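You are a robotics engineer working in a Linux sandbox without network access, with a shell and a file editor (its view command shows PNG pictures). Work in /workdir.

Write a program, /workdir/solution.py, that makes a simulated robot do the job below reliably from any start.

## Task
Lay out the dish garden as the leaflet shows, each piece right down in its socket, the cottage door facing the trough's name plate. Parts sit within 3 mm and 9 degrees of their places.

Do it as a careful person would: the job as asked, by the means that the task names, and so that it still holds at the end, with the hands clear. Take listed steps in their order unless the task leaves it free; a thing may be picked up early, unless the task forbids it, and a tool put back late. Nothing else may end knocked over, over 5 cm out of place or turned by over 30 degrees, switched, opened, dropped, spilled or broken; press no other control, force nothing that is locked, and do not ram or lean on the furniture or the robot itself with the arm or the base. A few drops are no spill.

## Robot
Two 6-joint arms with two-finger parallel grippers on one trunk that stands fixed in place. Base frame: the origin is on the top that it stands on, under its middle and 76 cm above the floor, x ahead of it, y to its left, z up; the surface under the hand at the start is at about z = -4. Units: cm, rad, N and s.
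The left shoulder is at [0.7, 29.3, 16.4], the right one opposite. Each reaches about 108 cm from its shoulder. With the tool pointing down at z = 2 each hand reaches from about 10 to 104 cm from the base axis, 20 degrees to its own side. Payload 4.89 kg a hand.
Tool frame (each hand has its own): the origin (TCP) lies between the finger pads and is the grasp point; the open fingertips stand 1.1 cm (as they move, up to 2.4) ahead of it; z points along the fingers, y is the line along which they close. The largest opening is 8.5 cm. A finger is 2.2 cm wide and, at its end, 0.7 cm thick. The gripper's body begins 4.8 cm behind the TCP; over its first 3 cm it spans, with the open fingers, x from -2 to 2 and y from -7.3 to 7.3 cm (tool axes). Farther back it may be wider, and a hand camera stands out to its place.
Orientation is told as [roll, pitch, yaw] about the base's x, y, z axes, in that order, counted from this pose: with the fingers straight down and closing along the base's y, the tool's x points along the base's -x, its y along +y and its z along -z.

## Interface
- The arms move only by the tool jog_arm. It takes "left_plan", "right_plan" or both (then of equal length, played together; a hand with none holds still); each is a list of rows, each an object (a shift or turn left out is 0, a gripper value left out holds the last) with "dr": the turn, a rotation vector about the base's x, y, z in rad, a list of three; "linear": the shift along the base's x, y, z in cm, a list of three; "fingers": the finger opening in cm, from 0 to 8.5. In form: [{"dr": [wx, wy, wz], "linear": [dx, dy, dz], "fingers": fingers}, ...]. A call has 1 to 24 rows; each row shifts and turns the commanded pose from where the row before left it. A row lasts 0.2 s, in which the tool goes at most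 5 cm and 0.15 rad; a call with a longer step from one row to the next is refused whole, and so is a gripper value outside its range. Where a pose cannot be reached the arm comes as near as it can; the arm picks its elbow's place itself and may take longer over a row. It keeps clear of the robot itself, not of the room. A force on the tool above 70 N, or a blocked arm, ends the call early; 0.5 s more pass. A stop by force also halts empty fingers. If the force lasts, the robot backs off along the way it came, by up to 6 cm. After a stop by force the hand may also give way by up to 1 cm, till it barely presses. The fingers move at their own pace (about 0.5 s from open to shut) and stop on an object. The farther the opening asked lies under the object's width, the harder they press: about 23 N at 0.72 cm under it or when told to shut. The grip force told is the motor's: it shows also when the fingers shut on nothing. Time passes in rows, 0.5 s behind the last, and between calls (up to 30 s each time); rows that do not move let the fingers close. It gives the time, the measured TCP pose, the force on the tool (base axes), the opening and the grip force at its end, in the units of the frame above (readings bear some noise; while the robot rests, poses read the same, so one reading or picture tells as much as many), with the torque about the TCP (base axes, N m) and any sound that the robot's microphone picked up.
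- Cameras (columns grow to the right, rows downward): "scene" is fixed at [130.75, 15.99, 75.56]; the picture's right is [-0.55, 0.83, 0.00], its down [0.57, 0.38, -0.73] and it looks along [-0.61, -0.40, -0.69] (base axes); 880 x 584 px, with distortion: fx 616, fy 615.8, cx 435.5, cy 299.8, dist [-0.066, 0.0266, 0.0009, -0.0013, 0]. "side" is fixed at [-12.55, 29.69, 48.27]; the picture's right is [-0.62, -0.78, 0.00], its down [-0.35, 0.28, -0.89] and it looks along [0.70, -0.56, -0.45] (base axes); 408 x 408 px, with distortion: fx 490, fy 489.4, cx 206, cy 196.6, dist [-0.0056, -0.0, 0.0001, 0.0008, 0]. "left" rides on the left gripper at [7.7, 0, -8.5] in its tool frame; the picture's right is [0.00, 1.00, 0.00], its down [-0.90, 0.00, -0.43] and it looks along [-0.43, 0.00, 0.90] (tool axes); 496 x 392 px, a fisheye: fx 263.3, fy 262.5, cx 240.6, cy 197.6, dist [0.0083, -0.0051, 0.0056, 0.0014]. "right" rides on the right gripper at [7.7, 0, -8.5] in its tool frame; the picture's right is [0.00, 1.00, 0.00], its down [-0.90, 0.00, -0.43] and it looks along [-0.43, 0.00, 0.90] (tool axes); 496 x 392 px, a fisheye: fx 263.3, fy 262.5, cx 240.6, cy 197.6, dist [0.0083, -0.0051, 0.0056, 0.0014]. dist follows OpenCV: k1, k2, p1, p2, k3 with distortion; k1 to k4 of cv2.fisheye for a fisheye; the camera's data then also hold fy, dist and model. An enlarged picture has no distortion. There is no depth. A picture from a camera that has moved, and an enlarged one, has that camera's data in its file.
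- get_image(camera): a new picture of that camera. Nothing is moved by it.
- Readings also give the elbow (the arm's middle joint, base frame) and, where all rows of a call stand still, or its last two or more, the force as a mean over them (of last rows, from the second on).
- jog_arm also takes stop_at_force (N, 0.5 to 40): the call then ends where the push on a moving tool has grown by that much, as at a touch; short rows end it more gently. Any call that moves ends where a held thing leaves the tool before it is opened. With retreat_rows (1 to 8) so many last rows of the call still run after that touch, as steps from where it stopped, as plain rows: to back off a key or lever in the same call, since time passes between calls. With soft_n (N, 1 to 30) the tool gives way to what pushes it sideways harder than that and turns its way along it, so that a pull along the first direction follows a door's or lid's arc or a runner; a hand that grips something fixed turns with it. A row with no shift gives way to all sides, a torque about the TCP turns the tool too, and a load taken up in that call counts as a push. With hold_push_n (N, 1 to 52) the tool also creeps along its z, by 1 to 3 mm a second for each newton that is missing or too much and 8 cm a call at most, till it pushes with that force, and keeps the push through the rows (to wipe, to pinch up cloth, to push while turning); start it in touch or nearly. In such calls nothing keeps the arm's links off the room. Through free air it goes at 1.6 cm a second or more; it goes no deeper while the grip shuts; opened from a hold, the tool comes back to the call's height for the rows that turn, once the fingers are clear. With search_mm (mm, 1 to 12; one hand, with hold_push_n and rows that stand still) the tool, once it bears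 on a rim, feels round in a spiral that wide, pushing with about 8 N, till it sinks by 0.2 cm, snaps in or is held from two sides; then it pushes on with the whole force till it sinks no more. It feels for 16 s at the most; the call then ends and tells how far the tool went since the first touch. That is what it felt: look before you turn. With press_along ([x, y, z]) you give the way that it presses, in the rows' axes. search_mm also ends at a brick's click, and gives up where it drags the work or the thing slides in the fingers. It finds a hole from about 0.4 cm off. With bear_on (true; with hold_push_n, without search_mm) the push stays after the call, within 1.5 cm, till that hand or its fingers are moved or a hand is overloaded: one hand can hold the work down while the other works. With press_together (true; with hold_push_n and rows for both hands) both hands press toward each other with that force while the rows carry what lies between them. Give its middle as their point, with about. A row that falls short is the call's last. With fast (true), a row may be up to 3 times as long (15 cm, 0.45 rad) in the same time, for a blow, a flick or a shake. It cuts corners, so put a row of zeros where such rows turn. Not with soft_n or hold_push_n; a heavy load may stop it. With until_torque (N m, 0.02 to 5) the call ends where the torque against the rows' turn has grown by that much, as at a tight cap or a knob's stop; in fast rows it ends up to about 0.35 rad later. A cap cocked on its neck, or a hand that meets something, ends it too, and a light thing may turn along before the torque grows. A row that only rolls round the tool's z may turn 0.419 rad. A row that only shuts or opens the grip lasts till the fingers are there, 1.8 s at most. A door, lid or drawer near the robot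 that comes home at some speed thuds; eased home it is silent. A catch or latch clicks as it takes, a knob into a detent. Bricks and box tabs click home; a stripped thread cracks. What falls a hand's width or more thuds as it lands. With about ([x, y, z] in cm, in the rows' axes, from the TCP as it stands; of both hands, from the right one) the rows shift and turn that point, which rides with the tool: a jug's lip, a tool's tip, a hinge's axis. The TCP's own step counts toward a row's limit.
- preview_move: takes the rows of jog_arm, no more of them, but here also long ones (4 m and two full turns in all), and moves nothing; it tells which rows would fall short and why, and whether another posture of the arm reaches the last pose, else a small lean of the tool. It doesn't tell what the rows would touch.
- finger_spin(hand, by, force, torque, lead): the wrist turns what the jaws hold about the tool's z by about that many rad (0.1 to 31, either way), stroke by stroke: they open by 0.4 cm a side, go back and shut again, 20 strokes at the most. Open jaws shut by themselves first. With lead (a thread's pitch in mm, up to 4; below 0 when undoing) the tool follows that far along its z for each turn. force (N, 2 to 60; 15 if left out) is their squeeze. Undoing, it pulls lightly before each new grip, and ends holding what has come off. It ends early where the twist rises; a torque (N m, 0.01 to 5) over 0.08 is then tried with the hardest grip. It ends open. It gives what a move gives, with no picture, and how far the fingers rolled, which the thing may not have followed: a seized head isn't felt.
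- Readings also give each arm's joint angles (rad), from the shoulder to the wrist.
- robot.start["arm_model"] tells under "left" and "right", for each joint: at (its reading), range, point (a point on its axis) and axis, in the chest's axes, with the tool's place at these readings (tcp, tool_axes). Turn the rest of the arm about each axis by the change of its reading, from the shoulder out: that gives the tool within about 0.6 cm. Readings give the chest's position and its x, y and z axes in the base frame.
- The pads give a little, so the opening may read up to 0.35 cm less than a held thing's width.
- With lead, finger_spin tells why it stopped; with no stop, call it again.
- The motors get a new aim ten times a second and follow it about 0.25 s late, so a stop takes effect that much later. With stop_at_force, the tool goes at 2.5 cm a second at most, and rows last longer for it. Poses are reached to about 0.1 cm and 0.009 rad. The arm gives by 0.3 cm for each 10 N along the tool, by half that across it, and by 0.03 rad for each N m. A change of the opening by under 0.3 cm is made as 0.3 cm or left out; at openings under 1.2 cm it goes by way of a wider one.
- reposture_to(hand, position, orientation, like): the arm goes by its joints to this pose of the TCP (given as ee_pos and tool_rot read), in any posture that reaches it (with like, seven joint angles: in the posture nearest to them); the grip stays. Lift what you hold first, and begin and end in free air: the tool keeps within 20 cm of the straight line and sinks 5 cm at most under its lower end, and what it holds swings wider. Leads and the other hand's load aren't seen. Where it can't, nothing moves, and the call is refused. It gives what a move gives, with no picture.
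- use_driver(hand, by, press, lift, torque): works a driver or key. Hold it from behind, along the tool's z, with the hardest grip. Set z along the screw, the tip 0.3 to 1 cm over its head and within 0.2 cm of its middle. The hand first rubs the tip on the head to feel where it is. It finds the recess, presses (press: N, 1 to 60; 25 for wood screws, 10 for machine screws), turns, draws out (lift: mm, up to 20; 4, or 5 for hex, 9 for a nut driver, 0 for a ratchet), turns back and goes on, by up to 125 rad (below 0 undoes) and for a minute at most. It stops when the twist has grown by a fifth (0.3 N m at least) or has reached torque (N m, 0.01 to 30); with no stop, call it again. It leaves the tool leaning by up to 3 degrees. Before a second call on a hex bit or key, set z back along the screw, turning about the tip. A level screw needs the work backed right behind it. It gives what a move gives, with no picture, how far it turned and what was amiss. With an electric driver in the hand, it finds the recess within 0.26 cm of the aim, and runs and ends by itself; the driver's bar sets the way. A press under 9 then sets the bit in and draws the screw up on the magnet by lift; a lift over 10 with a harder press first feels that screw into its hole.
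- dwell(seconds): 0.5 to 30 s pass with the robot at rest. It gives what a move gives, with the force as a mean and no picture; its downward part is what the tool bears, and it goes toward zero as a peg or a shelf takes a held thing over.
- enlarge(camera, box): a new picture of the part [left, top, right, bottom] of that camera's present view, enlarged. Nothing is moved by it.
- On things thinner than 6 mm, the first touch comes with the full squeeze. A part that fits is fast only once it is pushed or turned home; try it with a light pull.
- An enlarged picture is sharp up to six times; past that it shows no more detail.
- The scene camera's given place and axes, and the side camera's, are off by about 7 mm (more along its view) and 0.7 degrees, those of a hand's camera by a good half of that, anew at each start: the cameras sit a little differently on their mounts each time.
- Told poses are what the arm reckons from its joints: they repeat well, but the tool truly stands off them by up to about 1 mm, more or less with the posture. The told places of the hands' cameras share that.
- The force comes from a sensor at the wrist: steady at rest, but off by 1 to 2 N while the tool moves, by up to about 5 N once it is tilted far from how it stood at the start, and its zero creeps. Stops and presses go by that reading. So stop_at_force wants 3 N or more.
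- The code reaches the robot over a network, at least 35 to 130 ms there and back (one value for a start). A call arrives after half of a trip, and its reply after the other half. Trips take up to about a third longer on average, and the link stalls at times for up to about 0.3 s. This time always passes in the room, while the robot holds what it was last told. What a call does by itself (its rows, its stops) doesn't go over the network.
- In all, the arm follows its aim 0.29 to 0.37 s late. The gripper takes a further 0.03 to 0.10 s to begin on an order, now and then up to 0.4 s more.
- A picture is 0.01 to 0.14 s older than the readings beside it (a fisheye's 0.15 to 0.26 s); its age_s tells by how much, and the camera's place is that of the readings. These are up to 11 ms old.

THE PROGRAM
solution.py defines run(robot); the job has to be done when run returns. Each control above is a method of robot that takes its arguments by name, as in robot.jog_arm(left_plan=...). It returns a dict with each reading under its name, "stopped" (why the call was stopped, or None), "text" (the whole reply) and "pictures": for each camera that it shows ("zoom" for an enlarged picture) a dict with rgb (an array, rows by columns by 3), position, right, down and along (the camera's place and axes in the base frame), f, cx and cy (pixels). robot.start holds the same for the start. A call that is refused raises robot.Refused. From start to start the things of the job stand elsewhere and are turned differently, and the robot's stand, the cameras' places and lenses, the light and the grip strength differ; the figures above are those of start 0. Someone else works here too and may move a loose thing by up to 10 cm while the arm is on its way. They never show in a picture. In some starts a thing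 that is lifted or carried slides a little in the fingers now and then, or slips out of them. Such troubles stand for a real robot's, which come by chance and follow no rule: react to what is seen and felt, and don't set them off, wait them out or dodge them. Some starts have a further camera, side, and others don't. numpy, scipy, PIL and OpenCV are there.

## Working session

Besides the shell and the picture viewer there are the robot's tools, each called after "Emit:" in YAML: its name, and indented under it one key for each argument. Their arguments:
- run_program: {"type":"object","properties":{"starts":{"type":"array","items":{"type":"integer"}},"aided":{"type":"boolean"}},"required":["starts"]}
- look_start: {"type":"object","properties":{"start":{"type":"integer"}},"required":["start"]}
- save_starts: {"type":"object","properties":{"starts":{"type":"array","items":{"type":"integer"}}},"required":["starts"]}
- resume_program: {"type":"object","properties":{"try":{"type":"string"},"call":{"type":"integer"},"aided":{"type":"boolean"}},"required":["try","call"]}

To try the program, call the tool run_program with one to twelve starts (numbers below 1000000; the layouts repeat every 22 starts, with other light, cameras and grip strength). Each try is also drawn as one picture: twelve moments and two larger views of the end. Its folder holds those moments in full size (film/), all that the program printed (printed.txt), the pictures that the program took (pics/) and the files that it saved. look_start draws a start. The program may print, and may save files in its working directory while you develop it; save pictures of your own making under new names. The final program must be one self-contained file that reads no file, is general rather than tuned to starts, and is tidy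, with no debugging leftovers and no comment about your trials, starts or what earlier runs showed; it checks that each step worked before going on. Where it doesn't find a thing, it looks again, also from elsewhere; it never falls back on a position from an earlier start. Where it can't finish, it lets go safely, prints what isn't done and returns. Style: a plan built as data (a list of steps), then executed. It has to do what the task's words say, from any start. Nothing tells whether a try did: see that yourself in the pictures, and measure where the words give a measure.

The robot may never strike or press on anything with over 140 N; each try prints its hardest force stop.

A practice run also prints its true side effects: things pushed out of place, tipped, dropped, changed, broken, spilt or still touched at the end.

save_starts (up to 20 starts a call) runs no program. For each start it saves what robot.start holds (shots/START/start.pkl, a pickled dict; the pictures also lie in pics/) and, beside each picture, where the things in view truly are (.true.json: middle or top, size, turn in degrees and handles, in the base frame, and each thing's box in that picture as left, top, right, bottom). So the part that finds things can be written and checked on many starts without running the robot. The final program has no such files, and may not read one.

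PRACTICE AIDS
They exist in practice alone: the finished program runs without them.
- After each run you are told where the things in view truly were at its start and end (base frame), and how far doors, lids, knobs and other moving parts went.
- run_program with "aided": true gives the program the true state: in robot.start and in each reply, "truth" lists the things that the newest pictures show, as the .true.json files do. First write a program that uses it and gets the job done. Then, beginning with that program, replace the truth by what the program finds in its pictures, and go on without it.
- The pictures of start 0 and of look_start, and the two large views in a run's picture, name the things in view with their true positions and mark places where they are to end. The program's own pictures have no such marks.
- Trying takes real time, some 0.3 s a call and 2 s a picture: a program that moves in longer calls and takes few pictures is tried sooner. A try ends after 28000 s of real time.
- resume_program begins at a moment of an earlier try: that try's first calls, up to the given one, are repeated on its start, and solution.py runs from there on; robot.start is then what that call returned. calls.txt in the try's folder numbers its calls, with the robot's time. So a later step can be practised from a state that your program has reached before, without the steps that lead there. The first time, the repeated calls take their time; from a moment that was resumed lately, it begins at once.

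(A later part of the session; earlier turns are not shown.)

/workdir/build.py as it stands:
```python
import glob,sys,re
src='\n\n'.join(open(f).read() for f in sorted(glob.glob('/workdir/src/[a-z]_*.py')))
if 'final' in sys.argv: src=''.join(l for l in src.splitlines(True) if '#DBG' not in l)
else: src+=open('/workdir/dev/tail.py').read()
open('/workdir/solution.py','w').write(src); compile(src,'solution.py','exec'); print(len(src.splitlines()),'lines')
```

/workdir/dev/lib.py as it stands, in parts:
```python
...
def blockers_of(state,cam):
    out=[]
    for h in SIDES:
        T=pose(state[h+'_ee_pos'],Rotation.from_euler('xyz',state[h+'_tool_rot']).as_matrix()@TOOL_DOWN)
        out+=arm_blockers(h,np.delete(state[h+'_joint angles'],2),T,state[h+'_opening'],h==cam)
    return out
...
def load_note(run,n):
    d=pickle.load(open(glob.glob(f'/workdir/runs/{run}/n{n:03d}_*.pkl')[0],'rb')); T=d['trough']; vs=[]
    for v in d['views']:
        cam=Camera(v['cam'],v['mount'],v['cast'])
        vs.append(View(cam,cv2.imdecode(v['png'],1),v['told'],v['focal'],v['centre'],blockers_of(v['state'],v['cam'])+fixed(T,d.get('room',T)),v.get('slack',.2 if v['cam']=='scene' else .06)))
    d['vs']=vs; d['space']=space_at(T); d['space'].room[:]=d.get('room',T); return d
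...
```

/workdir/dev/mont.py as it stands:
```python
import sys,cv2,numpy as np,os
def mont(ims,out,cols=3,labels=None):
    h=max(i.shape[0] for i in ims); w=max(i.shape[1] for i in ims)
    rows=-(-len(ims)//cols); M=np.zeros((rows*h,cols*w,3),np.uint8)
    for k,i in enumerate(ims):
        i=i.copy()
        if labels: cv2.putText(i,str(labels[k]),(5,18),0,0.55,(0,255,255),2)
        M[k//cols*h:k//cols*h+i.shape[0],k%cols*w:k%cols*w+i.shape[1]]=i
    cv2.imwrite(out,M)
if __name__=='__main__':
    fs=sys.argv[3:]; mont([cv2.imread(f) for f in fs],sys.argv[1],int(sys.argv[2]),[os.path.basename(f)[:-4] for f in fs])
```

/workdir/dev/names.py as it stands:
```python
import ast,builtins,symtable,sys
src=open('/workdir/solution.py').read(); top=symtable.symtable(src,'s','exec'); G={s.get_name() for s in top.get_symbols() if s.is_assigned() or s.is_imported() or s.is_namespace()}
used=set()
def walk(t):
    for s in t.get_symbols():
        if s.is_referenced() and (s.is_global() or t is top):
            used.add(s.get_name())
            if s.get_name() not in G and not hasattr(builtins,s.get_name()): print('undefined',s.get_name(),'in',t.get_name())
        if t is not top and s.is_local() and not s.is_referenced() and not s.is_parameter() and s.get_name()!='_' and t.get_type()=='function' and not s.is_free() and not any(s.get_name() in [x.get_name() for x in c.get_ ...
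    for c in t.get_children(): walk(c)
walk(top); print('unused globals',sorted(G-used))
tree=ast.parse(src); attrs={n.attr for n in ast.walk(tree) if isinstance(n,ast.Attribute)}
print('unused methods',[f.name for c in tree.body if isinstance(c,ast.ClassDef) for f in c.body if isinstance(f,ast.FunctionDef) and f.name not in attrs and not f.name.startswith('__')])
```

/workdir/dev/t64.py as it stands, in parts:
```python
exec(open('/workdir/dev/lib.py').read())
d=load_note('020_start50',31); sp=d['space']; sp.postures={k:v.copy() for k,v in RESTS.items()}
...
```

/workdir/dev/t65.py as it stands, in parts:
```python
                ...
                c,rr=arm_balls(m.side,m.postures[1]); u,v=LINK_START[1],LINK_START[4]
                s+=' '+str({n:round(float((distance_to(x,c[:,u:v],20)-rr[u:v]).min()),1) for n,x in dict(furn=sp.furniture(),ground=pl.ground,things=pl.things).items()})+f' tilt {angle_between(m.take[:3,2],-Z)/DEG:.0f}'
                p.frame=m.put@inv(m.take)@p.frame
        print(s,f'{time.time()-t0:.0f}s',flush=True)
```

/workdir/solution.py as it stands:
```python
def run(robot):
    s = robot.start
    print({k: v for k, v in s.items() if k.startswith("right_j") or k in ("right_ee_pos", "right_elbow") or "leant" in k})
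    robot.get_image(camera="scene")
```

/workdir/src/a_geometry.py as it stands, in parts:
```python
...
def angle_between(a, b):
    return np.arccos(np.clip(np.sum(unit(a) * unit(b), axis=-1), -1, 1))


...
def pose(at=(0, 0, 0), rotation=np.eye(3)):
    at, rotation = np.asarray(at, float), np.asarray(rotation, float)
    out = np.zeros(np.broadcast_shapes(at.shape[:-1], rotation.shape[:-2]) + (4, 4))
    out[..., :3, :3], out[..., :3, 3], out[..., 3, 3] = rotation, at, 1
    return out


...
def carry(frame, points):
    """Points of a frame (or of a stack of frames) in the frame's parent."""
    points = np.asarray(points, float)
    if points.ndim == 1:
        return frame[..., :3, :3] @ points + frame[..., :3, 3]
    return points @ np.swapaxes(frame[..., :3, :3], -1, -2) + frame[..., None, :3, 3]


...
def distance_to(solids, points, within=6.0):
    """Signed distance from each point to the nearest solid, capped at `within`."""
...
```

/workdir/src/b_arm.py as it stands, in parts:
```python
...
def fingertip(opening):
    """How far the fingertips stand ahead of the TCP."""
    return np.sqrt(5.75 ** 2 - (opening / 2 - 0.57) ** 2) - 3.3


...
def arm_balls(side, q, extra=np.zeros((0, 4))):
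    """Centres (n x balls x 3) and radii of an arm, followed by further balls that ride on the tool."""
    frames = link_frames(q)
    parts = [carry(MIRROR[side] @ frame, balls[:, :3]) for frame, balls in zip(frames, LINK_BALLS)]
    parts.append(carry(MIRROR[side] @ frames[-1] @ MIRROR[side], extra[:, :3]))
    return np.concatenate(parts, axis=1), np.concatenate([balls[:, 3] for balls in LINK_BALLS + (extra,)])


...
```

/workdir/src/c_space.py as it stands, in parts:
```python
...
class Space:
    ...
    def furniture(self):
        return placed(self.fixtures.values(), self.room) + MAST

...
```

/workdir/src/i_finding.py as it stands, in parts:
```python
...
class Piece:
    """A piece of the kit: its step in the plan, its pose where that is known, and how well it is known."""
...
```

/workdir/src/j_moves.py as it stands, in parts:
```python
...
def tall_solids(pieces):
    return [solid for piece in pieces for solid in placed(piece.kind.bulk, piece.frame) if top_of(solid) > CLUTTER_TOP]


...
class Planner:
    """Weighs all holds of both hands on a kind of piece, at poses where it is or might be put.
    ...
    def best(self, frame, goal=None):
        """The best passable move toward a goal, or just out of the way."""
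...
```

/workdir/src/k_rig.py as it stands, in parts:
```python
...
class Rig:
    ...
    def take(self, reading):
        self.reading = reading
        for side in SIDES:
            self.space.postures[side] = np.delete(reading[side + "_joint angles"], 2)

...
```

```bash
cd /workdir && cat > dev/t66.py <<'E'
exec(open('/workdir/dev/lib.py').read())
def nominal(T):
    G={}; out=[]
    for s in LEAFLET: g=np.array(s.foot)+G.get(s.on,0); G[s.piece]=g; out.append(T@pose(g))
    return out
run,n,name,mode=sys.argv[1],int(sys.argv[2]),sys.argv[3],sys.argv[4]
d=load_note(run,n); sp=d['space']; S=d['state']; sp.postures={s:np.delete(S[s+'_joint angles'],2) for s in SIDES}
P=[Piece(KINDS[k],None,f) for k,f,s in d['pieces'] if f is not None]
me=[p for p in P if p.kind.name==name][0]; me.frame=d['frame']
sp.tall=tall_solids(P); N=nominal(sp.trough); t0=time.time()
pl=Planner(sp,me.kind,[p for p in P if p is not me],[]); m=pl.best(me.frame,N[[s.piece for s in LEAFLET].index(name)] if mode=='goal' else None)
print(run,name,m.side,m.purpose,m.cost,f'{time.time()-t0:.0f}s')
if m.side:
    c,rr=arm_balls(m.side,m.postures[1]); u,v=LINK_START[1],LINK_START[4]
    print(m.postures[1],{n:round(float((distance_to(x,c[:,u:v],20)-rr[u:v]).min()),1) for n,x in dict(furn=sp.furniture(),ground=pl.ground,things=pl.things).items()},f'tilt {angle_between(m.take[:3,2],-Z)/DEG:.0f}',carry(inv(me.frame)@m.take,[0,0,fingertip(m.pinch.width)]))
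E
python dev/t66.py 020_start55 25 fern aside; python dev/t66.py 020_start55 38 'nerve plant' aside;  python dev/t66.py 020_start55 38 'nerve plant' goal; sed -n 60,68p runs/020_start62/out.txt | cut -c1-200
```

```text
020_start55 fern right fetch 2.8874898837752765 2s
[0.09 1.53 0.21 2.41 1.35 2.87] {'furn': 2.1, 'ground': 4.6, 'things': 2.1} tilt 40 [ 0.18 -0.42  2.12]
020_start55 nerve plant right stage 5.842634236455232 1s
[0.04 1.39 0.42 2.17 2.15 1.56] {'furn': 0.6, 'ground': 8.8, 'things': 0.6} tilt 39 [-0.27 -0.07  2.56]
020_start55 nerve plant right fetch 1.4820223854114378 11s
[0.05 1.44 0.34 2.14 2.18 0.98] {'furn': 0.8, 'ground': 8.0, 'things': 0.8} tilt 40 [0.22 0.37 2.14]
 60 t366 c187 sight chimney q 0.79 foot [ 7.49 -4.38  7.47] tilt 1.1 yaw 0  moved [-0.04  0.06 -0.  ] 0.93 | TRUE err [ 0.02  0.06 -0.03] tilt 1 yaw 1.0 foot 7.5 REG [('track', 0.89), ('r', 0.91, [0.0
 61 t374 c190 touch [ 0.05  0.01 -0.  ] [-0.6, -0.3, 1.5] True 
 62 t376 c194 check chimney q 0.86 foot [ 7.55 -4.48  5.02] tilt 0.2 yaw 0  off [ 0.04 -0.    0.02] | TRUE err [-0.    0.09  0.02] tilt 0 yaw 1.0 foot 5.0 REG [('track', 0.89), ('s', 0.89, [0.01, 0.01
 63 t376 c194 move beehive right seat w2.60 cost 3.1 tilts 40/40 cam low tip-foot [ 0.41 -0.71  1.99] 
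 64 t380 c197 confirm beehive q 0.71 foot [ 28.02 -19.61  -4.01] tilt 0.0 yaw 21 S True | TRUE err [-0.04  0.16  0.04] tilt 0 yaw 170.0 foot -4.0
 65 t380 c197 move beehive right stage w2.60 cost 5.1 tilts 30/30 cam low tip-foot [ 0.07 -0.27  1.09] 
   ! 199 None {'the right forearm leant on something, up to 6 N': ''}
 66 t390 c201 gripped 2.59 2.60 [-1.1, -0.2, 1.6] 
 67 t405 c208 sight beehive q 0.85 foot [-14.09  24.8   -2.88] tilt 0.7 yaw -44  moved [-0.1  -0.09 -0.03] 0.62 | TRUE err [-0.12 -0.04 -0.03] tilt 1 yaw 104.0 foot -2.9
```

```bash
cd /workdir && cp -r src snap/src_08 && python build.py && python dev/names.py; (python dev/t33.py > dev/o1.txt 2>&1 &); sleep 1; head -c 1500 dev/t33.py
```

```text
2538 lines
unused local angles lathe
unused local enters cast
unused local leaves cast
unused local heights distance
unused local outside sketch
unused local middle fit_about
unused local balls holds_of
unused local paint ring_parts
unused local grown ring_parts
unused local zs ring_parts
unused local a ring_parts
unused local b ring_parts
unused local signs shape_of
unused local board calibrate
unused local frame residuals
unused local mounts residuals
unused local size __init__
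unused local shape _reach
unused local offsets stage_spots
unused local x look_round
unused local y look_round
unused local view look_over_table
unused local x look_over_table
unused local spots make_room
unused globals ['TROUGH_TOP', '_os']
unused methods []
exec(open('/workdir/dev/lib.py').read())
cal=pickle.load(open('dev/cal3.pkl','rb'))
def report(P,T,tag,t0):
    out=[]
    for p in P:
        e=true_err(p.kind,p.frame,T)
        if e is None: out.append(f'{p.kind.name}:NONE')
        elif np.linalg.norm(e[0])>1.6: out.append(f'{p.kind.name}:FALSE q{Q[id(p)]:.2f} {(p.middle-TT[:3,3]).round(0)}')
        elif np.linalg.norm(e[0])>.5 or abs(e[1]-e[2])>6: out.append(f'{p.kind.name}:rough q{Q[id(p)]:.2f} {e[1]}/{e[2]}{"S" if p.standing else ""}')
    print(tag,f'{time.time()-t0:.0f}s',out,flush=True)
Q={}
def note(*a,**k):
    if a[0]=='found': Q[id(a[1])]=a[2].quality
for i in (0,17,3,21,14,5):
    TT,L=logviews(i,cal); t0=time.time(); P=new_pieces()
    discover(P,[e['view'] for e in L[:3]],[],space_at(TT)); report(P,truth(i),i,t0)
for i,run in ((1,'013_start1'),(6,'013_start6')):
    f=sorted(glob.glob(f'runs/{run}/n*_confirm.pkl'))[0]; d=load_note(run,int(f.split('/')[-1][1:4])); TT=d['trough']
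    cam=[v.camera for v in d['vs'] if v.camera.name=='scene'][0]
    bl=fixed(TT,TT)+[b for s in SIDES for b in arm_blockers(s,RESTS[s],tool_at(s,RESTS[s])[0],8.5,False)]
    ns=sorted(int(f[-12:-9]) for f in glob.glob(f'runs/{run}/pics/*_zoom.png')); k=next(k for k in range(len(ns)) if ns[k+2]==ns[k]+2)
    vs=[pic_view(run,n,cam,bl) for n in ns[k:k+3]]
    t0=time.time(); P=new_pieces(); discover(P,vs,[],space_at(TT)); report(P,truth(i),i,t0)
```

Emit:
run_program:
  starts: [67,69,73,78,72,76,70,75,77,84,85,81]
  aided: true

```text
start 67: the program ran to its end; ended at 997 s after 477 calls; force stops 0; side effects: none; picture: runs/024_start67/film.png
truly, at the start (base frame, cm): cottage middle [36.9, -44.4, -1.9], turned 130.0 degrees; cottage roof middle [50.0, -11.9, -1.1], turned 136.0 degrees; cottage chimney middle [52.0, -17.9, -1.1], turned -129.0 degrees; plug fern middle [83.2, -10.7, 0.1], turned 139.0 degrees; garden toadstool middle [29.6, -10.9, -0.7], turned 146.0 degrees; picket fence middle [35.5, -29.5, -0.8], turned -180.0 degrees; wishing well middle [54.6, -33.0, -0.1], turned -2.0 degrees; plug nerve plant middle [104.7, -41.7, -1.5], turned -125.0 degrees; lantern post middle [22.1, -37.2, -1.8], turned -67.0 degrees; picket fence middle [35.5, -22.4, -0.8], turned -180.0 degrees; garden bridge middle [29.8, -33.5, -0.9], turned 72.0 degrees; lantern firebox middle [99.1, -25.3, -1.6], turned 175.0 degrees; garden toadstool middle [73.0, -9.3, -0.7], turned -10.0 degrees; plug echeveria middle [19.3, -10.6, -1.4], turned -61.0 degrees; lantern roof middle [56.9, -9.3, -1.7], turned -162.0 degrees; straw beehive middle [104.7, -16.8, -2.0], turned -50.0 degrees
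truly, at the end (base frame, cm): cottage middle [83.5, -28.8, 1.9], turned 180.0 degrees; cottage roof middle [83.6, -28.7, 5.0], turned 180.0 degrees; cottage chimney middle [82.4, -28.7, 6.7], turned -90.0 degrees; plug fern middle [76.8, -29.9, 2.3], turned 64.0 degrees; garden toadstool middle [85.8, -22.9, 1.5], turned 125.0 degrees; picket fence middle [78.6, -17.7, 1.4], turned -180.0 degrees; wishing well middle [79.6, -22.5, 2.5], turned 0.0 degrees; plug nerve plant middle [68.7, -29.8, 1.9], turned 154.0 degrees; lantern post middle [64.7, -18.5, 1.6], turned -167.0 degrees; picket fence middle [84.7, -17.7, 1.4], turned 0.0 degrees; garden bridge middle [72.1, -23.1, 1.3], turned -180.0 degrees; lantern firebox middle [64.7, -18.6, 4.2], turned 90.0 degrees; garden toadstool middle [69.2, -18.1, 1.5], turned -1.0 degrees; plug echeveria middle [64.2, -29.9, 2.0], turned 47.0 degrees; lantern roof middle [64.7, -18.6, 5.9], turned 163.0 degrees; straw beehive middle [64.2, -24.3, 1.5], turned -117.0 degrees
nerve plant: the fingers closed on nothing
Every piece was seen to sit in its place.

start 69: the program ran to its end; ended at 1267 s after 617 calls; force stops 0; side effects: none; picture: runs/024_start69/film.png
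truly, at the start (base frame, cm): cottage middle [43.5, -36.8, -0.7], turned -180.0 degrees; cottage roof middle [40.5, -6.3, -2.2], turned 180.0 degrees; cottage chimney middle [24.2, -44.4, -2.3], turned -58.0 degrees; plug fern middle [104.4, -32.6, -1.1], turned 112.0 degrees; garden toadstool middle [21.0, -27.4, -1.9], turned -160.0 degrees; picket fence middle [35.5, -29.5, -0.8], turned -180.0 degrees; wishing well middle [56.3, -34.1, -0.1], turned -146.0 degrees; plug nerve plant middle [101.2, -4.5, -2.6], turned -9.0 degrees; lantern post middle [50.9, -21.3, -0.6], turned -66.0 degrees; picket fence middle [35.5, -22.4, -0.8], turned -180.0 degrees; garden bridge middle [24.4, -9.7, -2.1], turned 45.0 degrees; lantern firebox middle [69.5, -11.6, -1.6], turned 149.0 degrees; garden toadstool middle [41.9, -31.1, -0.7], turned 23.0 degrees; plug echeveria middle [21.5, -15.2, -1.4], turned 109.0 degrees; lantern roof middle [34.7, -42.7, -2.9], turned 8.0 degrees; straw beehive middle [95.8, -24.4, -0.8], turned 90.0 degrees
truly, at the end (base frame, cm): cottage middle [83.5, -28.7, 1.9], turned -180.0 degrees; cottage roof middle [83.6, -28.7, 5.0], turned -180.0 degrees; cottage chimney middle [82.4, -28.7, 6.7], turned 1.0 degrees; plug fern middle [76.8, -29.7, 2.3], turned -9.0 degrees; garden toadstool middle [85.8, -22.8, 1.5], turned -125.0 degrees; picket fence middle [78.6, -17.7, 1.4], turned 179.0 degrees; wishing well middle [79.5, -22.6, 2.5], turned 179.0 degrees; plug nerve plant middle [68.6, -29.9, 1.9], turned -157.0 degrees; lantern post middle [64.8, -18.5, 1.6], turned -122.0 degrees; picket fence middle [84.9, -17.7, 1.4], turned 0.0 degrees; garden bridge middle [72.0, -23.1, 1.3], turned -180.0 degrees; lantern firebox middle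 [64.8, -18.5, 4.2], turned 136.0 degrees; garden toadstool middle [69.2, -18.1, 1.5], turned 69.0 degrees; plug echeveria middle [63.8, -29.9, 2.0], turned -143.0 degrees; lantern roof middle [64.7, -18.5, 5.9], turned 61.0 degrees; straw beehive middle [64.2, -24.2, 1.5], turned -91.0 degrees
beehive: it doesn't go into its socket
Every piece was seen to sit in its place.

start 73: the program ran to its end; ended at 920 s after 450 calls; force stops 0; side effects: none; picture: runs/024_start73/film.png
truly, at the start (base frame, cm): cottage middle [43.5, -36.8, -0.7], turned -180.0 degrees; cottage roof middle [36.9, -42.1, -2.1], turned -63.0 degrees; cottage chimney middle [29.1, -46.3, -2.3], turned -98.0 degrees; plug fern middle [95.2, -41.5, -1.1], turned -88.0 degrees; garden toadstool middle [48.5, -30.2, -0.7], turned 81.0 degrees; picket fence middle [35.5, -29.5, -0.8], turned -180.0 degrees; wishing well middle [27.5, -39.9, -0.1], turned -35.0 degrees; plug nerve plant middle [100.8, -32.1, -0.3], turned -65.0 degrees; lantern post middle [37.3, -34.4, -0.6], turned 41.0 degrees; picket fence middle [35.5, -22.4, -0.8], turned -180.0 degrees; garden bridge middle [43.7, -13.7, -0.9], turned 172.0 degrees; lantern firebox middle [85.4, -8.4, -1.6], turned 86.0 degrees; garden toadstool middle [52.7, -13.1, -0.7], turned 164.0 degrees; plug echeveria middle [18.6, -32.0, -1.4], turned 11.0 degrees; lantern roof middle [55.2, -20.6, -1.7], turned -166.0 degrees; straw beehive middle [96.0, -10.3, -0.8], turned -164.0 degrees
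truly, at the end (base frame, cm): cottage middle [83.2, -29.0, 1.9], turned -180.0 degrees; cottage roof middle [83.3, -29.0, 5.0], turned -179.0 degrees; cottage chimney middle [82.1, -29.0, 6.7], turned -90.0 degrees; plug fern middle [76.5, -29.9, 2.3], turned -146.0 degrees; garden toadstool middle [85.4, -23.0, 1.5], turned -119.0 degrees; picket fence middle [78.2, -17.8, 1.4], turned 180.0 degrees; wishing well middle [79.1, -22.7, 2.5], turned 0.0 degrees; plug nerve plant middle [68.4, -30.0, 1.9], turned -179.0 degrees; lantern post middle [64.4, -18.7, 1.6], turned 58.0 degrees; picket fence middle [84.4, -17.8, 1.4], turned 0.0 degrees; garden bridge middle [71.7, -23.2, 1.3], turned -180.0 degrees; lantern firebox middle [64.4, -18.6, 4.2], turned 16.0 degrees; garden toadstool middle [68.8, -18.3, 1.5], turned -128.0 degrees; plug echeveria middle [63.7, -29.9, 2.0], turned 112.0 degrees; lantern roof middle [64.5, -18.6, 5.9], turned -109.0 degrees; straw beehive middle [63.9, -24.4, 1.5], turned -14.0 degrees
red toadstool: it slipped out of the fingers
Every piece was seen to sit in its place.

start 78: the program ran to its end; ended at 924 s after 454 calls; force stops 0; side effects: none; picture: runs/024_start78/film.png
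truly, at the start (base frame, cm): cottage middle [34.2, -45.1, -1.9], turned -166.0 degrees; cottage roof middle [56.3, -21.3, -1.1], turned 135.0 degrees; cottage chimney middle [55.5, -30.7, -1.1], turned -120.0 degrees; plug fern middle [102.0, -42.2, -1.1], turned 89.0 degrees; garden toadstool middle [24.7, -46.4, -1.9], turned 2.0 degrees; picket fence middle [35.5, -29.5, -0.8], turned -180.0 degrees; wishing well middle [41.4, -26.4, -0.1], turned 168.0 degrees; plug nerve plant middle [93.0, -27.2, -0.3], turned -87.0 degrees; lantern post middle [27.6, -15.5, -0.6], turned 92.0 degrees; picket fence middle [35.5, -22.4, -0.8], turned -180.0 degrees; garden bridge middle [48.8, -32.0, -0.9], turned 2.0 degrees; lantern firebox middle [87.7, -44.5, -2.8], turned 165.0 degrees; garden toadstool middle [25.5, -8.7, -0.7], turned 11.0 degrees; plug echeveria middle [55.5, -8.4, -0.2], turned -77.0 degrees; lantern roof middle [20.3, -13.7, -2.9], turned -113.0 degrees; straw beehive middle [92.6, -16.6, -0.8], turned 135.0 degrees
truly, at the end (base frame, cm): cottage middle [83.6, -28.7, 1.9], turned -180.0 degrees; cottage roof middle [83.6, -28.7, 5.0], turned -179.0 degrees; cottage chimney middle [82.4, -28.7, 6.7], turned 90.0 degrees; plug fern middle [76.7, -29.7, 2.3], turned -11.0 degrees; garden toadstool middle [85.8, -22.9, 1.5], turned 104.0 degrees; picket fence middle [84.8, -17.7, 1.4], turned 0.0 degrees; wishing well middle [79.5, -22.6, 2.5], turned 179.0 degrees; plug nerve plant middle [68.7, -29.9, 1.9], turned -180.0 degrees; lantern post middle [64.7, -18.5, 1.6], turned -149.0 degrees; picket fence middle [78.6, -17.7, 1.4], turned -180.0 degrees; garden bridge middle [72.0, -23.1, 1.3], turned -180.0 degrees; lantern firebox middle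 [64.6, -18.5, 4.2], turned 145.0 degrees; garden toadstool middle [69.2, -18.1, 1.5], turned 51.0 degrees; plug echeveria middle [63.9, -29.8, 2.0], turned -136.0 degrees; lantern roof middle [64.6, -18.6, 5.9], turned -53.0 degrees; straw beehive middle [64.3, -24.2, 1.5], turned 37.0 degrees
lantern roof: it slipped out of the fingers
Every piece was seen to sit in its place.

start 72: the program ran to its end; ended at 1327 s after 610 calls; force stops 0; side effects: none; picture: runs/024_start72/film.png
truly, at the start (base frame, cm): cottage middle [47.2, -29.6, -0.7], turned -144.0 degrees; cottage roof middle [39.1, -37.7, -2.3], turned 2.0 degrees; cottage chimney middle [58.4, -21.1, -1.1], turned 57.0 degrees; plug fern middle [104.6, -16.2, 0.1], turned 62.0 degrees; garden toadstool middle [58.3, -13.4, -0.7], turned -104.0 degrees; picket fence middle [40.5, -24.5, -0.8], turned 180.0 degrees; wishing well middle [25.7, -26.8, -1.3], turned 117.0 degrees; plug nerve plant middle [92.1, -39.5, -1.5], turned -48.0 degrees; lantern post middle [55.9, -1.1, -1.8], turned -114.0 degrees; picket fence middle [40.5, -17.4, -0.8], turned 180.0 degrees; garden bridge middle [25.9, -6.9, -2.1], turned 104.0 degrees; lantern firebox middle [109.3, -34.1, -2.8], turned 4.0 degrees; garden toadstool middle [76.6, -0.4, -1.9], turned 46.0 degrees; plug echeveria middle [36.8, -5.3, -0.2], turned 23.0 degrees; lantern roof middle [50.0, -13.0, -1.7], turned -131.0 degrees; straw beehive middle [72.8, -5.2, -0.8], turned -57.0 degrees
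truly, at the end (base frame, cm): cottage middle [88.1, -23.5, 1.9], turned -180.0 degrees; cottage roof middle [88.1, -23.5, 5.0], turned -180.0 degrees; cottage chimney middle [86.9, -23.4, 6.7], turned 0.0 degrees; plug fern middle [81.5, -24.5, 2.3], turned -83.0 degrees; garden toadstool middle [90.3, -17.6, 1.5], turned -91.0 degrees; picket fence middle [83.1, -12.5, 1.4], turned -179.0 degrees; wishing well middle [84.1, -17.4, 2.5], turned -179.0 degrees; plug nerve plant middle [73.6, -24.8, 1.9], turned -84.0 degrees; lantern post middle [69.2, -13.5, 1.6], turned 157.0 degrees; picket fence middle [89.3, -12.4, 1.4], turned -179.0 degrees; garden bridge middle [76.6, -18.0, 1.3], turned -179.0 degrees; lantern firebox middle [69.2, -13.4, 4.2], turned 71.0 degrees; garden toadstool middle [73.7, -13.1, 1.5], turned 15.0 degrees; plug echeveria middle [68.9, -24.8, 2.0], turned 61.0 degrees; lantern roof middle [69.1, -13.4, 5.9], turned -138.0 degrees; straw beehive middle [68.8, -19.3, 1.5], turned -33.0 degrees
cottage: it slipped out of the fingers
Every piece was seen to sit in its place.

start 76: the program ran to its end; ended at 1548 s after 717 calls; force stops 0; side effects: none; picture: runs/024_start76/film.png
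truly, at the start (base frame, cm): cottage middle [35.4, -44.8, -1.9], turned -159.0 degrees; cottage roof middle [42.5, -35.3, -1.1], turned 150.0 degrees; cottage chimney middle [42.3, -9.4, -1.1], turned 161.0 degrees; plug fern middle [89.6, -43.3, -1.1], turned 156.0 degrees; garden toadstool middle [20.1, -24.0, -1.9], turned -37.0 degrees; picket fence middle [35.5, -29.5, -0.8], turned -180.0 degrees; wishing well middle [29.2, -8.6, -0.1], turned 120.0 degrees; plug nerve plant middle [106.1, -26.8, -2.5], turned 97.0 degrees; lantern post middle [20.0, -38.6, -1.8], turned 16.0 degrees; picket fence middle [35.5, -22.4, -0.8], turned -180.0 degrees; garden bridge middle [56.0, -23.8, -0.9], turned -46.0 degrees; lantern firebox middle [94.9, -43.8, -2.8], turned 42.0 degrees; garden toadstool middle [75.2, -8.9, -0.7], turned 51.0 degrees; plug echeveria middle [60.1, -10.2, -0.2], turned 123.0 degrees; lantern roof middle [21.7, -29.3, -2.9], turned -110.0 degrees; straw beehive middle [95.1, -11.6, -0.8], turned -76.0 degrees
truly, at the end (base frame, cm): cottage middle [83.4, -28.9, 1.9], turned 180.0 degrees; cottage roof middle [83.4, -28.9, 5.0], turned -180.0 degrees; cottage chimney middle [82.2, -28.9, 6.7], turned 179.0 degrees; plug fern middle [76.7, -29.9, 2.3], turned 120.0 degrees; garden toadstool middle [85.7, -22.9, 1.5], turned -24.0 degrees; picket fence middle [78.5, -17.7, 1.4], turned 180.0 degrees; wishing well middle [79.4, -22.6, 2.5], turned 179.0 degrees; plug nerve plant middle [68.7, -29.6, 1.9], turned 45.0 degrees; lantern post middle [64.6, -18.5, 1.6], turned -137.0 degrees; picket fence middle [84.7, -17.7, 1.4], turned 0.0 degrees; garden bridge middle [71.9, -23.1, 1.3], turned 0.0 degrees; lantern firebox middle [64.7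, -18.5, 4.2], turned -6.0 degrees; garden toadstool middle [69.1, -18.1, 1.5], turned 55.0 degrees; plug echeveria middle [64.0, -29.8, 2.0], turned 60.0 degrees; lantern roof middle [64.7, -18.5, 5.9], turned 14.0 degrees; straw beehive middle [64.1, -24.2, 1.5], turned 170.0 degrees
nerve plant: it slipped out of the fingers
cottage: the fingers closed on nothing
Every piece was seen to sit in its place.

start 70: the program ran to its end; ended at 1364 s after 625 calls; force stops 0; side effects: none; picture: runs/024_start70/film.png
truly, at the start (base frame, cm): cottage middle [37.0, -45.1, -1.9], turned 90.0 degrees; cottage roof middle [49.5, -16.1, -1.1], turned -61.0 degrees; cottage chimney middle [55.4, -35.1, -1.1], turned 75.0 degrees; plug fern middle [82.3, -10.2, 0.1], turned 134.0 degrees; garden toadstool middle [67.6, -9.7, -0.7], turned -81.0 degrees; picket fence middle [35.5, -29.5, -0.8], turned -180.0 degrees; wishing well middle [32.6, -6.0, -1.3], turned 58.0 degrees; plug nerve plant middle [106.3, -34.0, -2.8], turned 83.0 degrees; lantern post middle [41.1, -37.2, -0.6], turned -91.0 degrees; picket fence middle [35.5, -22.4, -0.8], turned -180.0 degrees; garden bridge middle [39.2, -15.1, -0.9], turned 127.0 degrees; lantern firebox middle [92.5, -13.3, -1.6], turned 13.0 degrees; garden toadstool middle [73.3, -10.4, -0.7], turned -144.0 degrees; plug echeveria middle [58.7, -11.3, -0.2], turned -42.0 degrees; lantern roof middle [24.0, -6.5, -2.3], turned -98.0 degrees; straw beehive middle [91.3, -8.9, -0.8], turned -107.0 degrees
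truly, at the end (base frame, cm): cottage middle [83.5, -28.8, 1.9], turned -180.0 degrees; cottage roof middle [83.5, -28.8, 5.0], turned 180.0 degrees; cottage chimney middle [82.3, -28.8, 6.7], turned -90.0 degrees; plug fern middle [76.8, -29.8, 2.3], turned 42.0 degrees; garden toadstool middle [85.8, -22.9, 1.5], turned -66.0 degrees; picket fence middle [78.6, -17.6, 1.4], turned -180.0 degrees; wishing well middle [79.5, -22.6, 2.5], turned 0.0 degrees; plug nerve plant middle [68.9, -29.7, 1.9], turned 19.0 degrees; lantern post middle [64.7, -18.4, 1.6], turned -102.0 degrees; picket fence middle [84.8, -17.7, 1.4], turned 2.0 degrees; garden bridge middle [72.0, -23.1, 1.3], turned -180.0 degrees; lantern firebox middle [64.7, -18.4, 4.2], turned -89.0 degrees; garden toadstool middle [69.3, -18.0, 1.5], turned -165.0 degrees; plug echeveria middle [63.8, -30.0, 2.0], turned -100.0 degrees; lantern roof middle [64.6, -18.4, 5.9], turned 143.0 degrees; straw beehive middle [64.2, -24.3, 1.5], turned 151.0 degrees
Every piece was seen to sit in its place.

start 75: the program ran to its end; ended at 983 s after 467 calls; force stops 0; side effects: none; picture: runs/024_start75/film.png
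truly, at the start (base frame, cm): cottage middle [48.5, -31.8, -0.7], turned -180.0 degrees; cottage roof middle [30.4, -3.6, -1.1], turned 74.0 degrees; cottage chimney middle [40.6, -2.3, -2.3], turned 53.0 degrees; plug fern middle [99.9, -18.7, 0.1], turned 63.0 degrees; garden toadstool middle [60.6, -0.7, -1.9], turned -170.0 degrees; picket fence middle [40.5, -24.5, -0.8], turned -180.0 degrees; wishing well middle [58.0, -20.8, -0.1], turned -137.0 degrees; plug nerve plant middle [88.2, -5.6, -0.3], turned -9.0 degrees; lantern post middle [37.8, -11.1, -0.6], turned -26.0 degrees; picket fence middle [40.5, -17.4, -0.8], turned 180.0 degrees; garden bridge middle [58.7, -30.5, -0.9], turned -117.0 degrees; lantern firebox middle [96.6, -34.7, -1.6], turned -91.0 degrees; garden toadstool middle [45.9, -6.7, -0.7], turned -59.0 degrees; plug echeveria middle [54.9, -9.4, -0.2], turned 55.0 degrees; lantern roof middle [53.8, -2.1, -2.2], turned 32.0 degrees; straw beehive middle [103.4, -4.1, -0.8], turned 91.0 degrees
truly, at the end (base frame, cm): cottage middle [88.5, -23.7, 1.9], turned -180.0 degrees; cottage roof middle [88.5, -23.6, 5.0], turned -179.0 degrees; cottage chimney middle [87.3, -23.7, 6.7], turned 0.0 degrees; plug fern middle [81.8, -24.6, 2.3], turned -96.0 degrees; garden toadstool middle [90.8, -17.7, 1.5], turned 41.0 degrees; picket fence middle [83.6, -12.6, 1.4], turned -180.0 degrees; wishing well middle [84.4, -17.5, 2.5], turned -179.0 degrees; plug nerve plant middle [73.7, -25.0, 1.9], turned -125.0 degrees; lantern post middle [69.6, -13.4, 1.6], turned 56.0 degrees; picket fence middle [89.7, -12.6, 1.4], turned -180.0 degrees; garden bridge middle [77.0, -18.0, 1.3], turned 1.0 degrees; lantern firebox middle [69.5,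 -13.4, 4.2], turned -86.0 degrees; garden toadstool middle [74.1, -13.0, 1.5], turned -11.0 degrees; plug echeveria middle [69.1, -24.9, 2.0], turned 48.0 degrees; lantern roof middle [69.5, -13.4, 5.9], turned -174.0 degrees; straw beehive middle [69.2, -19.3, 1.5], turned -83.0 degrees
Every piece was seen to sit in its place.

start 77: the program ran to its end; ended at 1120 s after 518 calls; force stops 0; side effects: none; picture: runs/024_start77/film.png
truly, at the start (base frame, cm): cottage middle [48.5, -31.8, -0.7], turned -180.0 degrees; cottage roof middle [56.3, -16.1, -1.1], turned 7.0 degrees; cottage chimney middle [41.5, -6.5, -1.1], turned 143.0 degrees; plug fern middle [109.0, -12.6, -2.8], turned -40.0 degrees; garden toadstool middle [33.1, -39.7, -1.9], turned -122.0 degrees; picket fence middle [40.5, -24.5, -0.8], turned -180.0 degrees; wishing well middle [57.6, -7.5, -0.1], turned -6.0 degrees; plug nerve plant middle [103.1, -39.0, -2.5], turned 12.0 degrees; lantern post middle [62.9, -4.8, -0.6], turned 46.0 degrees; picket fence middle [40.5, -17.4, -0.8], turned -180.0 degrees; garden bridge middle [37.6, -1.3, -1.5], turned 97.0 degrees; lantern firebox middle [96.8, -20.1, -1.6], turned 73.0 degrees; garden toadstool middle [30.4, -5.4, -0.7], turned -159.0 degrees; plug echeveria middle [25.3, -29.4, -1.4], turned -115.0 degrees; lantern roof middle [49.0, -3.4, -1.7], turned -22.0 degrees; straw beehive middle [92.6, -34.6, -0.8], turned 67.0 degrees
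truly, at the end (base frame, cm): cottage middle [88.5, -23.8, 1.9], turned -180.0 degrees; cottage roof middle [88.6, -23.7, 5.0], turned -180.0 degrees; cottage chimney middle [87.3, -23.7, 6.7], turned 90.0 degrees; plug fern middle [81.9, -24.9, 2.3], turned 129.0 degrees; garden toadstool middle [90.8, -17.9, 1.5], turned -1.0 degrees; picket fence middle [83.6, -12.7, 1.4], turned -180.0 degrees; wishing well middle [84.5, -17.5, 2.5], turned 0.0 degrees; plug nerve plant middle [73.9, -24.6, 1.9], turned 43.0 degrees; lantern post middle [69.7, -13.5, 1.6], turned 35.0 degrees; picket fence middle [89.8, -12.7, 1.4], turned 180.0 degrees; garden bridge middle [77.0, -18.0, 1.3], turned 180.0 degrees; lantern firebox middle [69.7, -13.5, 4.2], turned -58.0 degrees; garden toadstool middle [74.2, -13.0, 1.5], turned -131.0 degrees; plug echeveria middle [68.9, -24.9, 2.0], turned -112.0 degrees; lantern roof middle [69.8, -13.5, 5.9], turned -16.0 degrees; straw beehive middle [69.2, -19.2, 1.5], turned 26.0 degrees
Every piece was seen to sit in its place.

start 84: the program ran to its end; ended at 1268 s after 612 calls; force stops 0; side effects: none; picture: runs/024_start84/film.png
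truly, at the start (base frame, cm): cottage middle [34.6, -44.9, -1.9], turned 111.0 degrees; cottage roof middle [33.1, -8.7, -1.1], turned 151.0 degrees; cottage chimney middle [40.0, -16.7, -1.1], turned 37.0 degrees; plug fern middle [87.2, -38.6, 0.1], turned 124.0 degrees; garden toadstool middle [20.2, -27.9, -1.9], turned -168.0 degrees; picket fence middle [35.5, -29.5, -0.8], turned 180.0 degrees; wishing well middle [40.0, -11.5, -0.1], turned 113.0 degrees; plug nerve plant middle [105.5, -14.0, -1.5], turned -53.0 degrees; lantern post middle [18.2, -10.2, -3.0], turned -86.0 degrees; picket fence middle [35.5, -22.4, -0.8], turned 180.0 degrees; garden bridge middle [54.8, -30.4, -0.9], turned 93.0 degrees; lantern firebox middle [100.5, -28.1, -1.6], turned 65.0 degrees; garden toadstool middle [54.7, -21.1, -0.7], turned 109.0 degrees; plug echeveria middle [22.1, -33.7, -1.4], turned 173.0 degrees; lantern roof middle [26.8, -45.7, -2.9], turned 35.0 degrees; straw beehive middle [102.8, -44.0, -2.0], turned 170.0 degrees
truly, at the end (base frame, cm): cottage middle [83.5, -28.8, 1.9], turned 180.0 degrees; cottage roof middle [83.5, -28.8, 5.0], turned -180.0 degrees; cottage chimney middle [82.4, -28.7, 6.7], turned 0.0 degrees; plug fern middle [76.8, -29.9, 2.3], turned 81.0 degrees; garden toadstool middle [85.8, -22.9, 1.5], turned -140.0 degrees; picket fence middle [84.8, -17.7, 1.4], turned 1.0 degrees; wishing well middle [79.5, -22.6, 2.5], turned 0.0 degrees; plug nerve plant middle [68.7, -29.8, 1.9], turned 163.0 degrees; lantern post middle [64.7, -18.6, 1.6], turned 80.0 degrees; picket fence middle [78.6, -17.7, 1.4], turned -180.0 degrees; garden bridge middle [72.0, -23.1, 1.3], turned -180.0 degrees; lantern firebox middle [64.6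, -18.5, 4.2], turned -2.0 degrees; garden toadstool middle [69.2, -18.1, 1.5], turned 171.0 degrees; plug echeveria middle [63.9, -30.1, 2.0], turned -92.0 degrees; lantern roof middle [64.6, -18.5, 5.9], turned 35.0 degrees; straw beehive middle [64.2, -24.3, 1.5], turned 93.0 degrees
fence: it slipped out of the fingers
lantern post: it slipped out of the fingers
firebox: the fingers closed on nothing
Every piece was seen to sit in its place.

start 85: the program ran to its end; ended at 1251 s after 548 calls; force stops 0; side effects: none; picture: runs/024_start85/film.png
truly, at the start (base frame, cm): cottage middle [40.1, -39.9, -1.9], turned 113.0 degrees; cottage roof middle [32.1, -40.1, -2.3], turned -174.0 degrees; cottage chimney middle [53.0, -29.8, -1.1], turned 163.0 degrees; plug fern middle [105.4, -39.2, -1.1], turned -50.0 degrees; garden toadstool middle [27.8, -24.8, -1.9], turned -134.0 degrees; picket fence middle [40.5, -24.5, -0.8], turned -180.0 degrees; wishing well middle [57.6, -22.9, -0.1], turned -77.0 degrees; plug nerve plant middle [91.3, -5.4, -0.3], turned -48.0 degrees; lantern post middle [37.0, 1.0, -3.0], turned -6.0 degrees; picket fence middle [40.5, -17.4, -0.8], turned -180.0 degrees; garden bridge middle [45.0, -11.4, -0.9], turned 169.0 degrees; lantern firebox middle [108.6, -28.4, -2.8], turned -19.0 degrees; garden toadstool middle [43.6, -4.5, -0.7], turned 126.0 degrees; plug echeveria middle [24.0, -8.8, -1.4], turned -157.0 degrees; lantern roof middle [58.3, -8.1, -1.7], turned -100.0 degrees; straw beehive middle [77.2, -2.2, -2.0], turned 152.0 degrees
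truly, at the end (base frame, cm): cottage middle [88.5, -23.7, 1.9], turned 180.0 degrees; cottage roof middle [88.5, -23.7, 5.0], turned 180.0 degrees; cottage chimney middle [87.3, -23.7, 6.7], turned -180.0 degrees; plug fern middle [81.8, -24.9, 2.3], turned 141.0 degrees; garden toadstool middle [90.8, -17.8, 1.5], turned -95.0 degrees; picket fence middle [83.6, -12.6, 1.4], turned 180.0 degrees; wishing well middle [84.6, -17.6, 2.5], turned -180.0 degrees; plug nerve plant middle [73.7, -24.7, 1.9], turned 163.0 degrees; lantern post middle [69.7, -13.5, 1.6], turned -146.0 degrees; picket fence middle [89.8, -12.7, 1.4], turned -180.0 degrees; garden bridge middle [77.0, -18.1, 1.3], turned 180.0 degrees; lantern firebox middle [69.7, -13.5, 4.2], turned 151.0 degrees; garden toadstool middle [74.2, -13.1, 1.5], turned 148.0 degrees; plug echeveria middle [69.0, -25.1, 2.0], turned -68.0 degrees; lantern roof middle [69.8, -13.5, 5.9], turned -89.0 degrees; straw beehive middle [69.2, -19.3, 1.5], turned 58.0 degrees
lantern roof: it slipped out of the fingers
Every piece was seen to sit in its place.

start 81: the program ran to its end; ended at 891 s after 446 calls; force stops 0; side effects: none; picture: runs/024_start81/film.png
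truly, at the start (base frame, cm): cottage middle [43.5, -36.8, -0.7], turned -180.0 degrees; cottage roof middle [35.8, -45.4, -2.3], turned -72.0 degrees; cottage chimney middle [25.5, -43.0, -2.3], turned -94.0 degrees; plug fern middle [99.8, -11.2, 0.1], turned -113.0 degrees; garden toadstool middle [58.2, -11.5, -0.7], turned -173.0 degrees; picket fence middle [35.5, -29.5, -0.8], turned -180.0 degrees; wishing well middle [50.0, -24.7, -0.1], turned -134.0 degrees; plug nerve plant middle [97.1, -44.4, -2.6], turned 175.0 degrees; lantern post middle [71.5, -37.2, -0.6], turned 95.0 degrees; picket fence middle [35.5, -22.4, -0.8], turned -180.0 degrees; garden bridge middle [29.5, -32.8, -0.9], turned 100.0 degrees; lantern firebox middle [90.5, -41.8, -2.4], turned 129.0 degrees; garden toadstool middle [50.7, -17.6, -0.7], turned 26.0 degrees; plug echeveria middle [43.3, -10.9, -0.2], turned 149.0 degrees; lantern roof middle [29.8, -45.9, -2.9], turned -178.0 degrees; straw beehive middle [101.1, -24.2, -0.8], turned -88.0 degrees
truly, at the end (base frame, cm): cottage middle [83.5, -28.8, 1.9], turned -179.0 degrees; cottage roof middle [83.5, -28.8, 5.0], turned -180.0 degrees; cottage chimney middle [82.3, -28.9, 6.7], turned 1.0 degrees; plug fern middle [76.8, -30.0, 2.3], turned 77.0 degrees; garden toadstool middle [85.8, -22.9, 1.5], turned -169.0 degrees; picket fence middle [78.5, -17.8, 1.4], turned -179.0 degrees; wishing well middle [79.4, -22.6, 2.5], turned -179.0 degrees; plug nerve plant middle [68.8, -29.8, 1.9], turned 68.0 degrees; lantern post middle [64.6, -18.8, 1.6], turned -138.0 degrees; picket fence middle [84.7, -17.7, 1.4], turned 1.0 degrees; garden bridge middle [72.0, -23.2, 1.3], turned -179.0 degrees; lantern firebox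 middle [64.6, -18.7, 4.2], turned 99.0 degrees; garden toadstool middle [69.1, -18.2, 1.5], turned 104.0 degrees; plug echeveria middle [63.8, -30.0, 2.0], turned -164.0 degrees; lantern roof middle [64.6, -18.7, 5.9], turned 152.0 degrees; straw beehive middle [64.1, -24.6, 1.5], turned 153.0 degrees
Every piece was seen to sit in its place.
```

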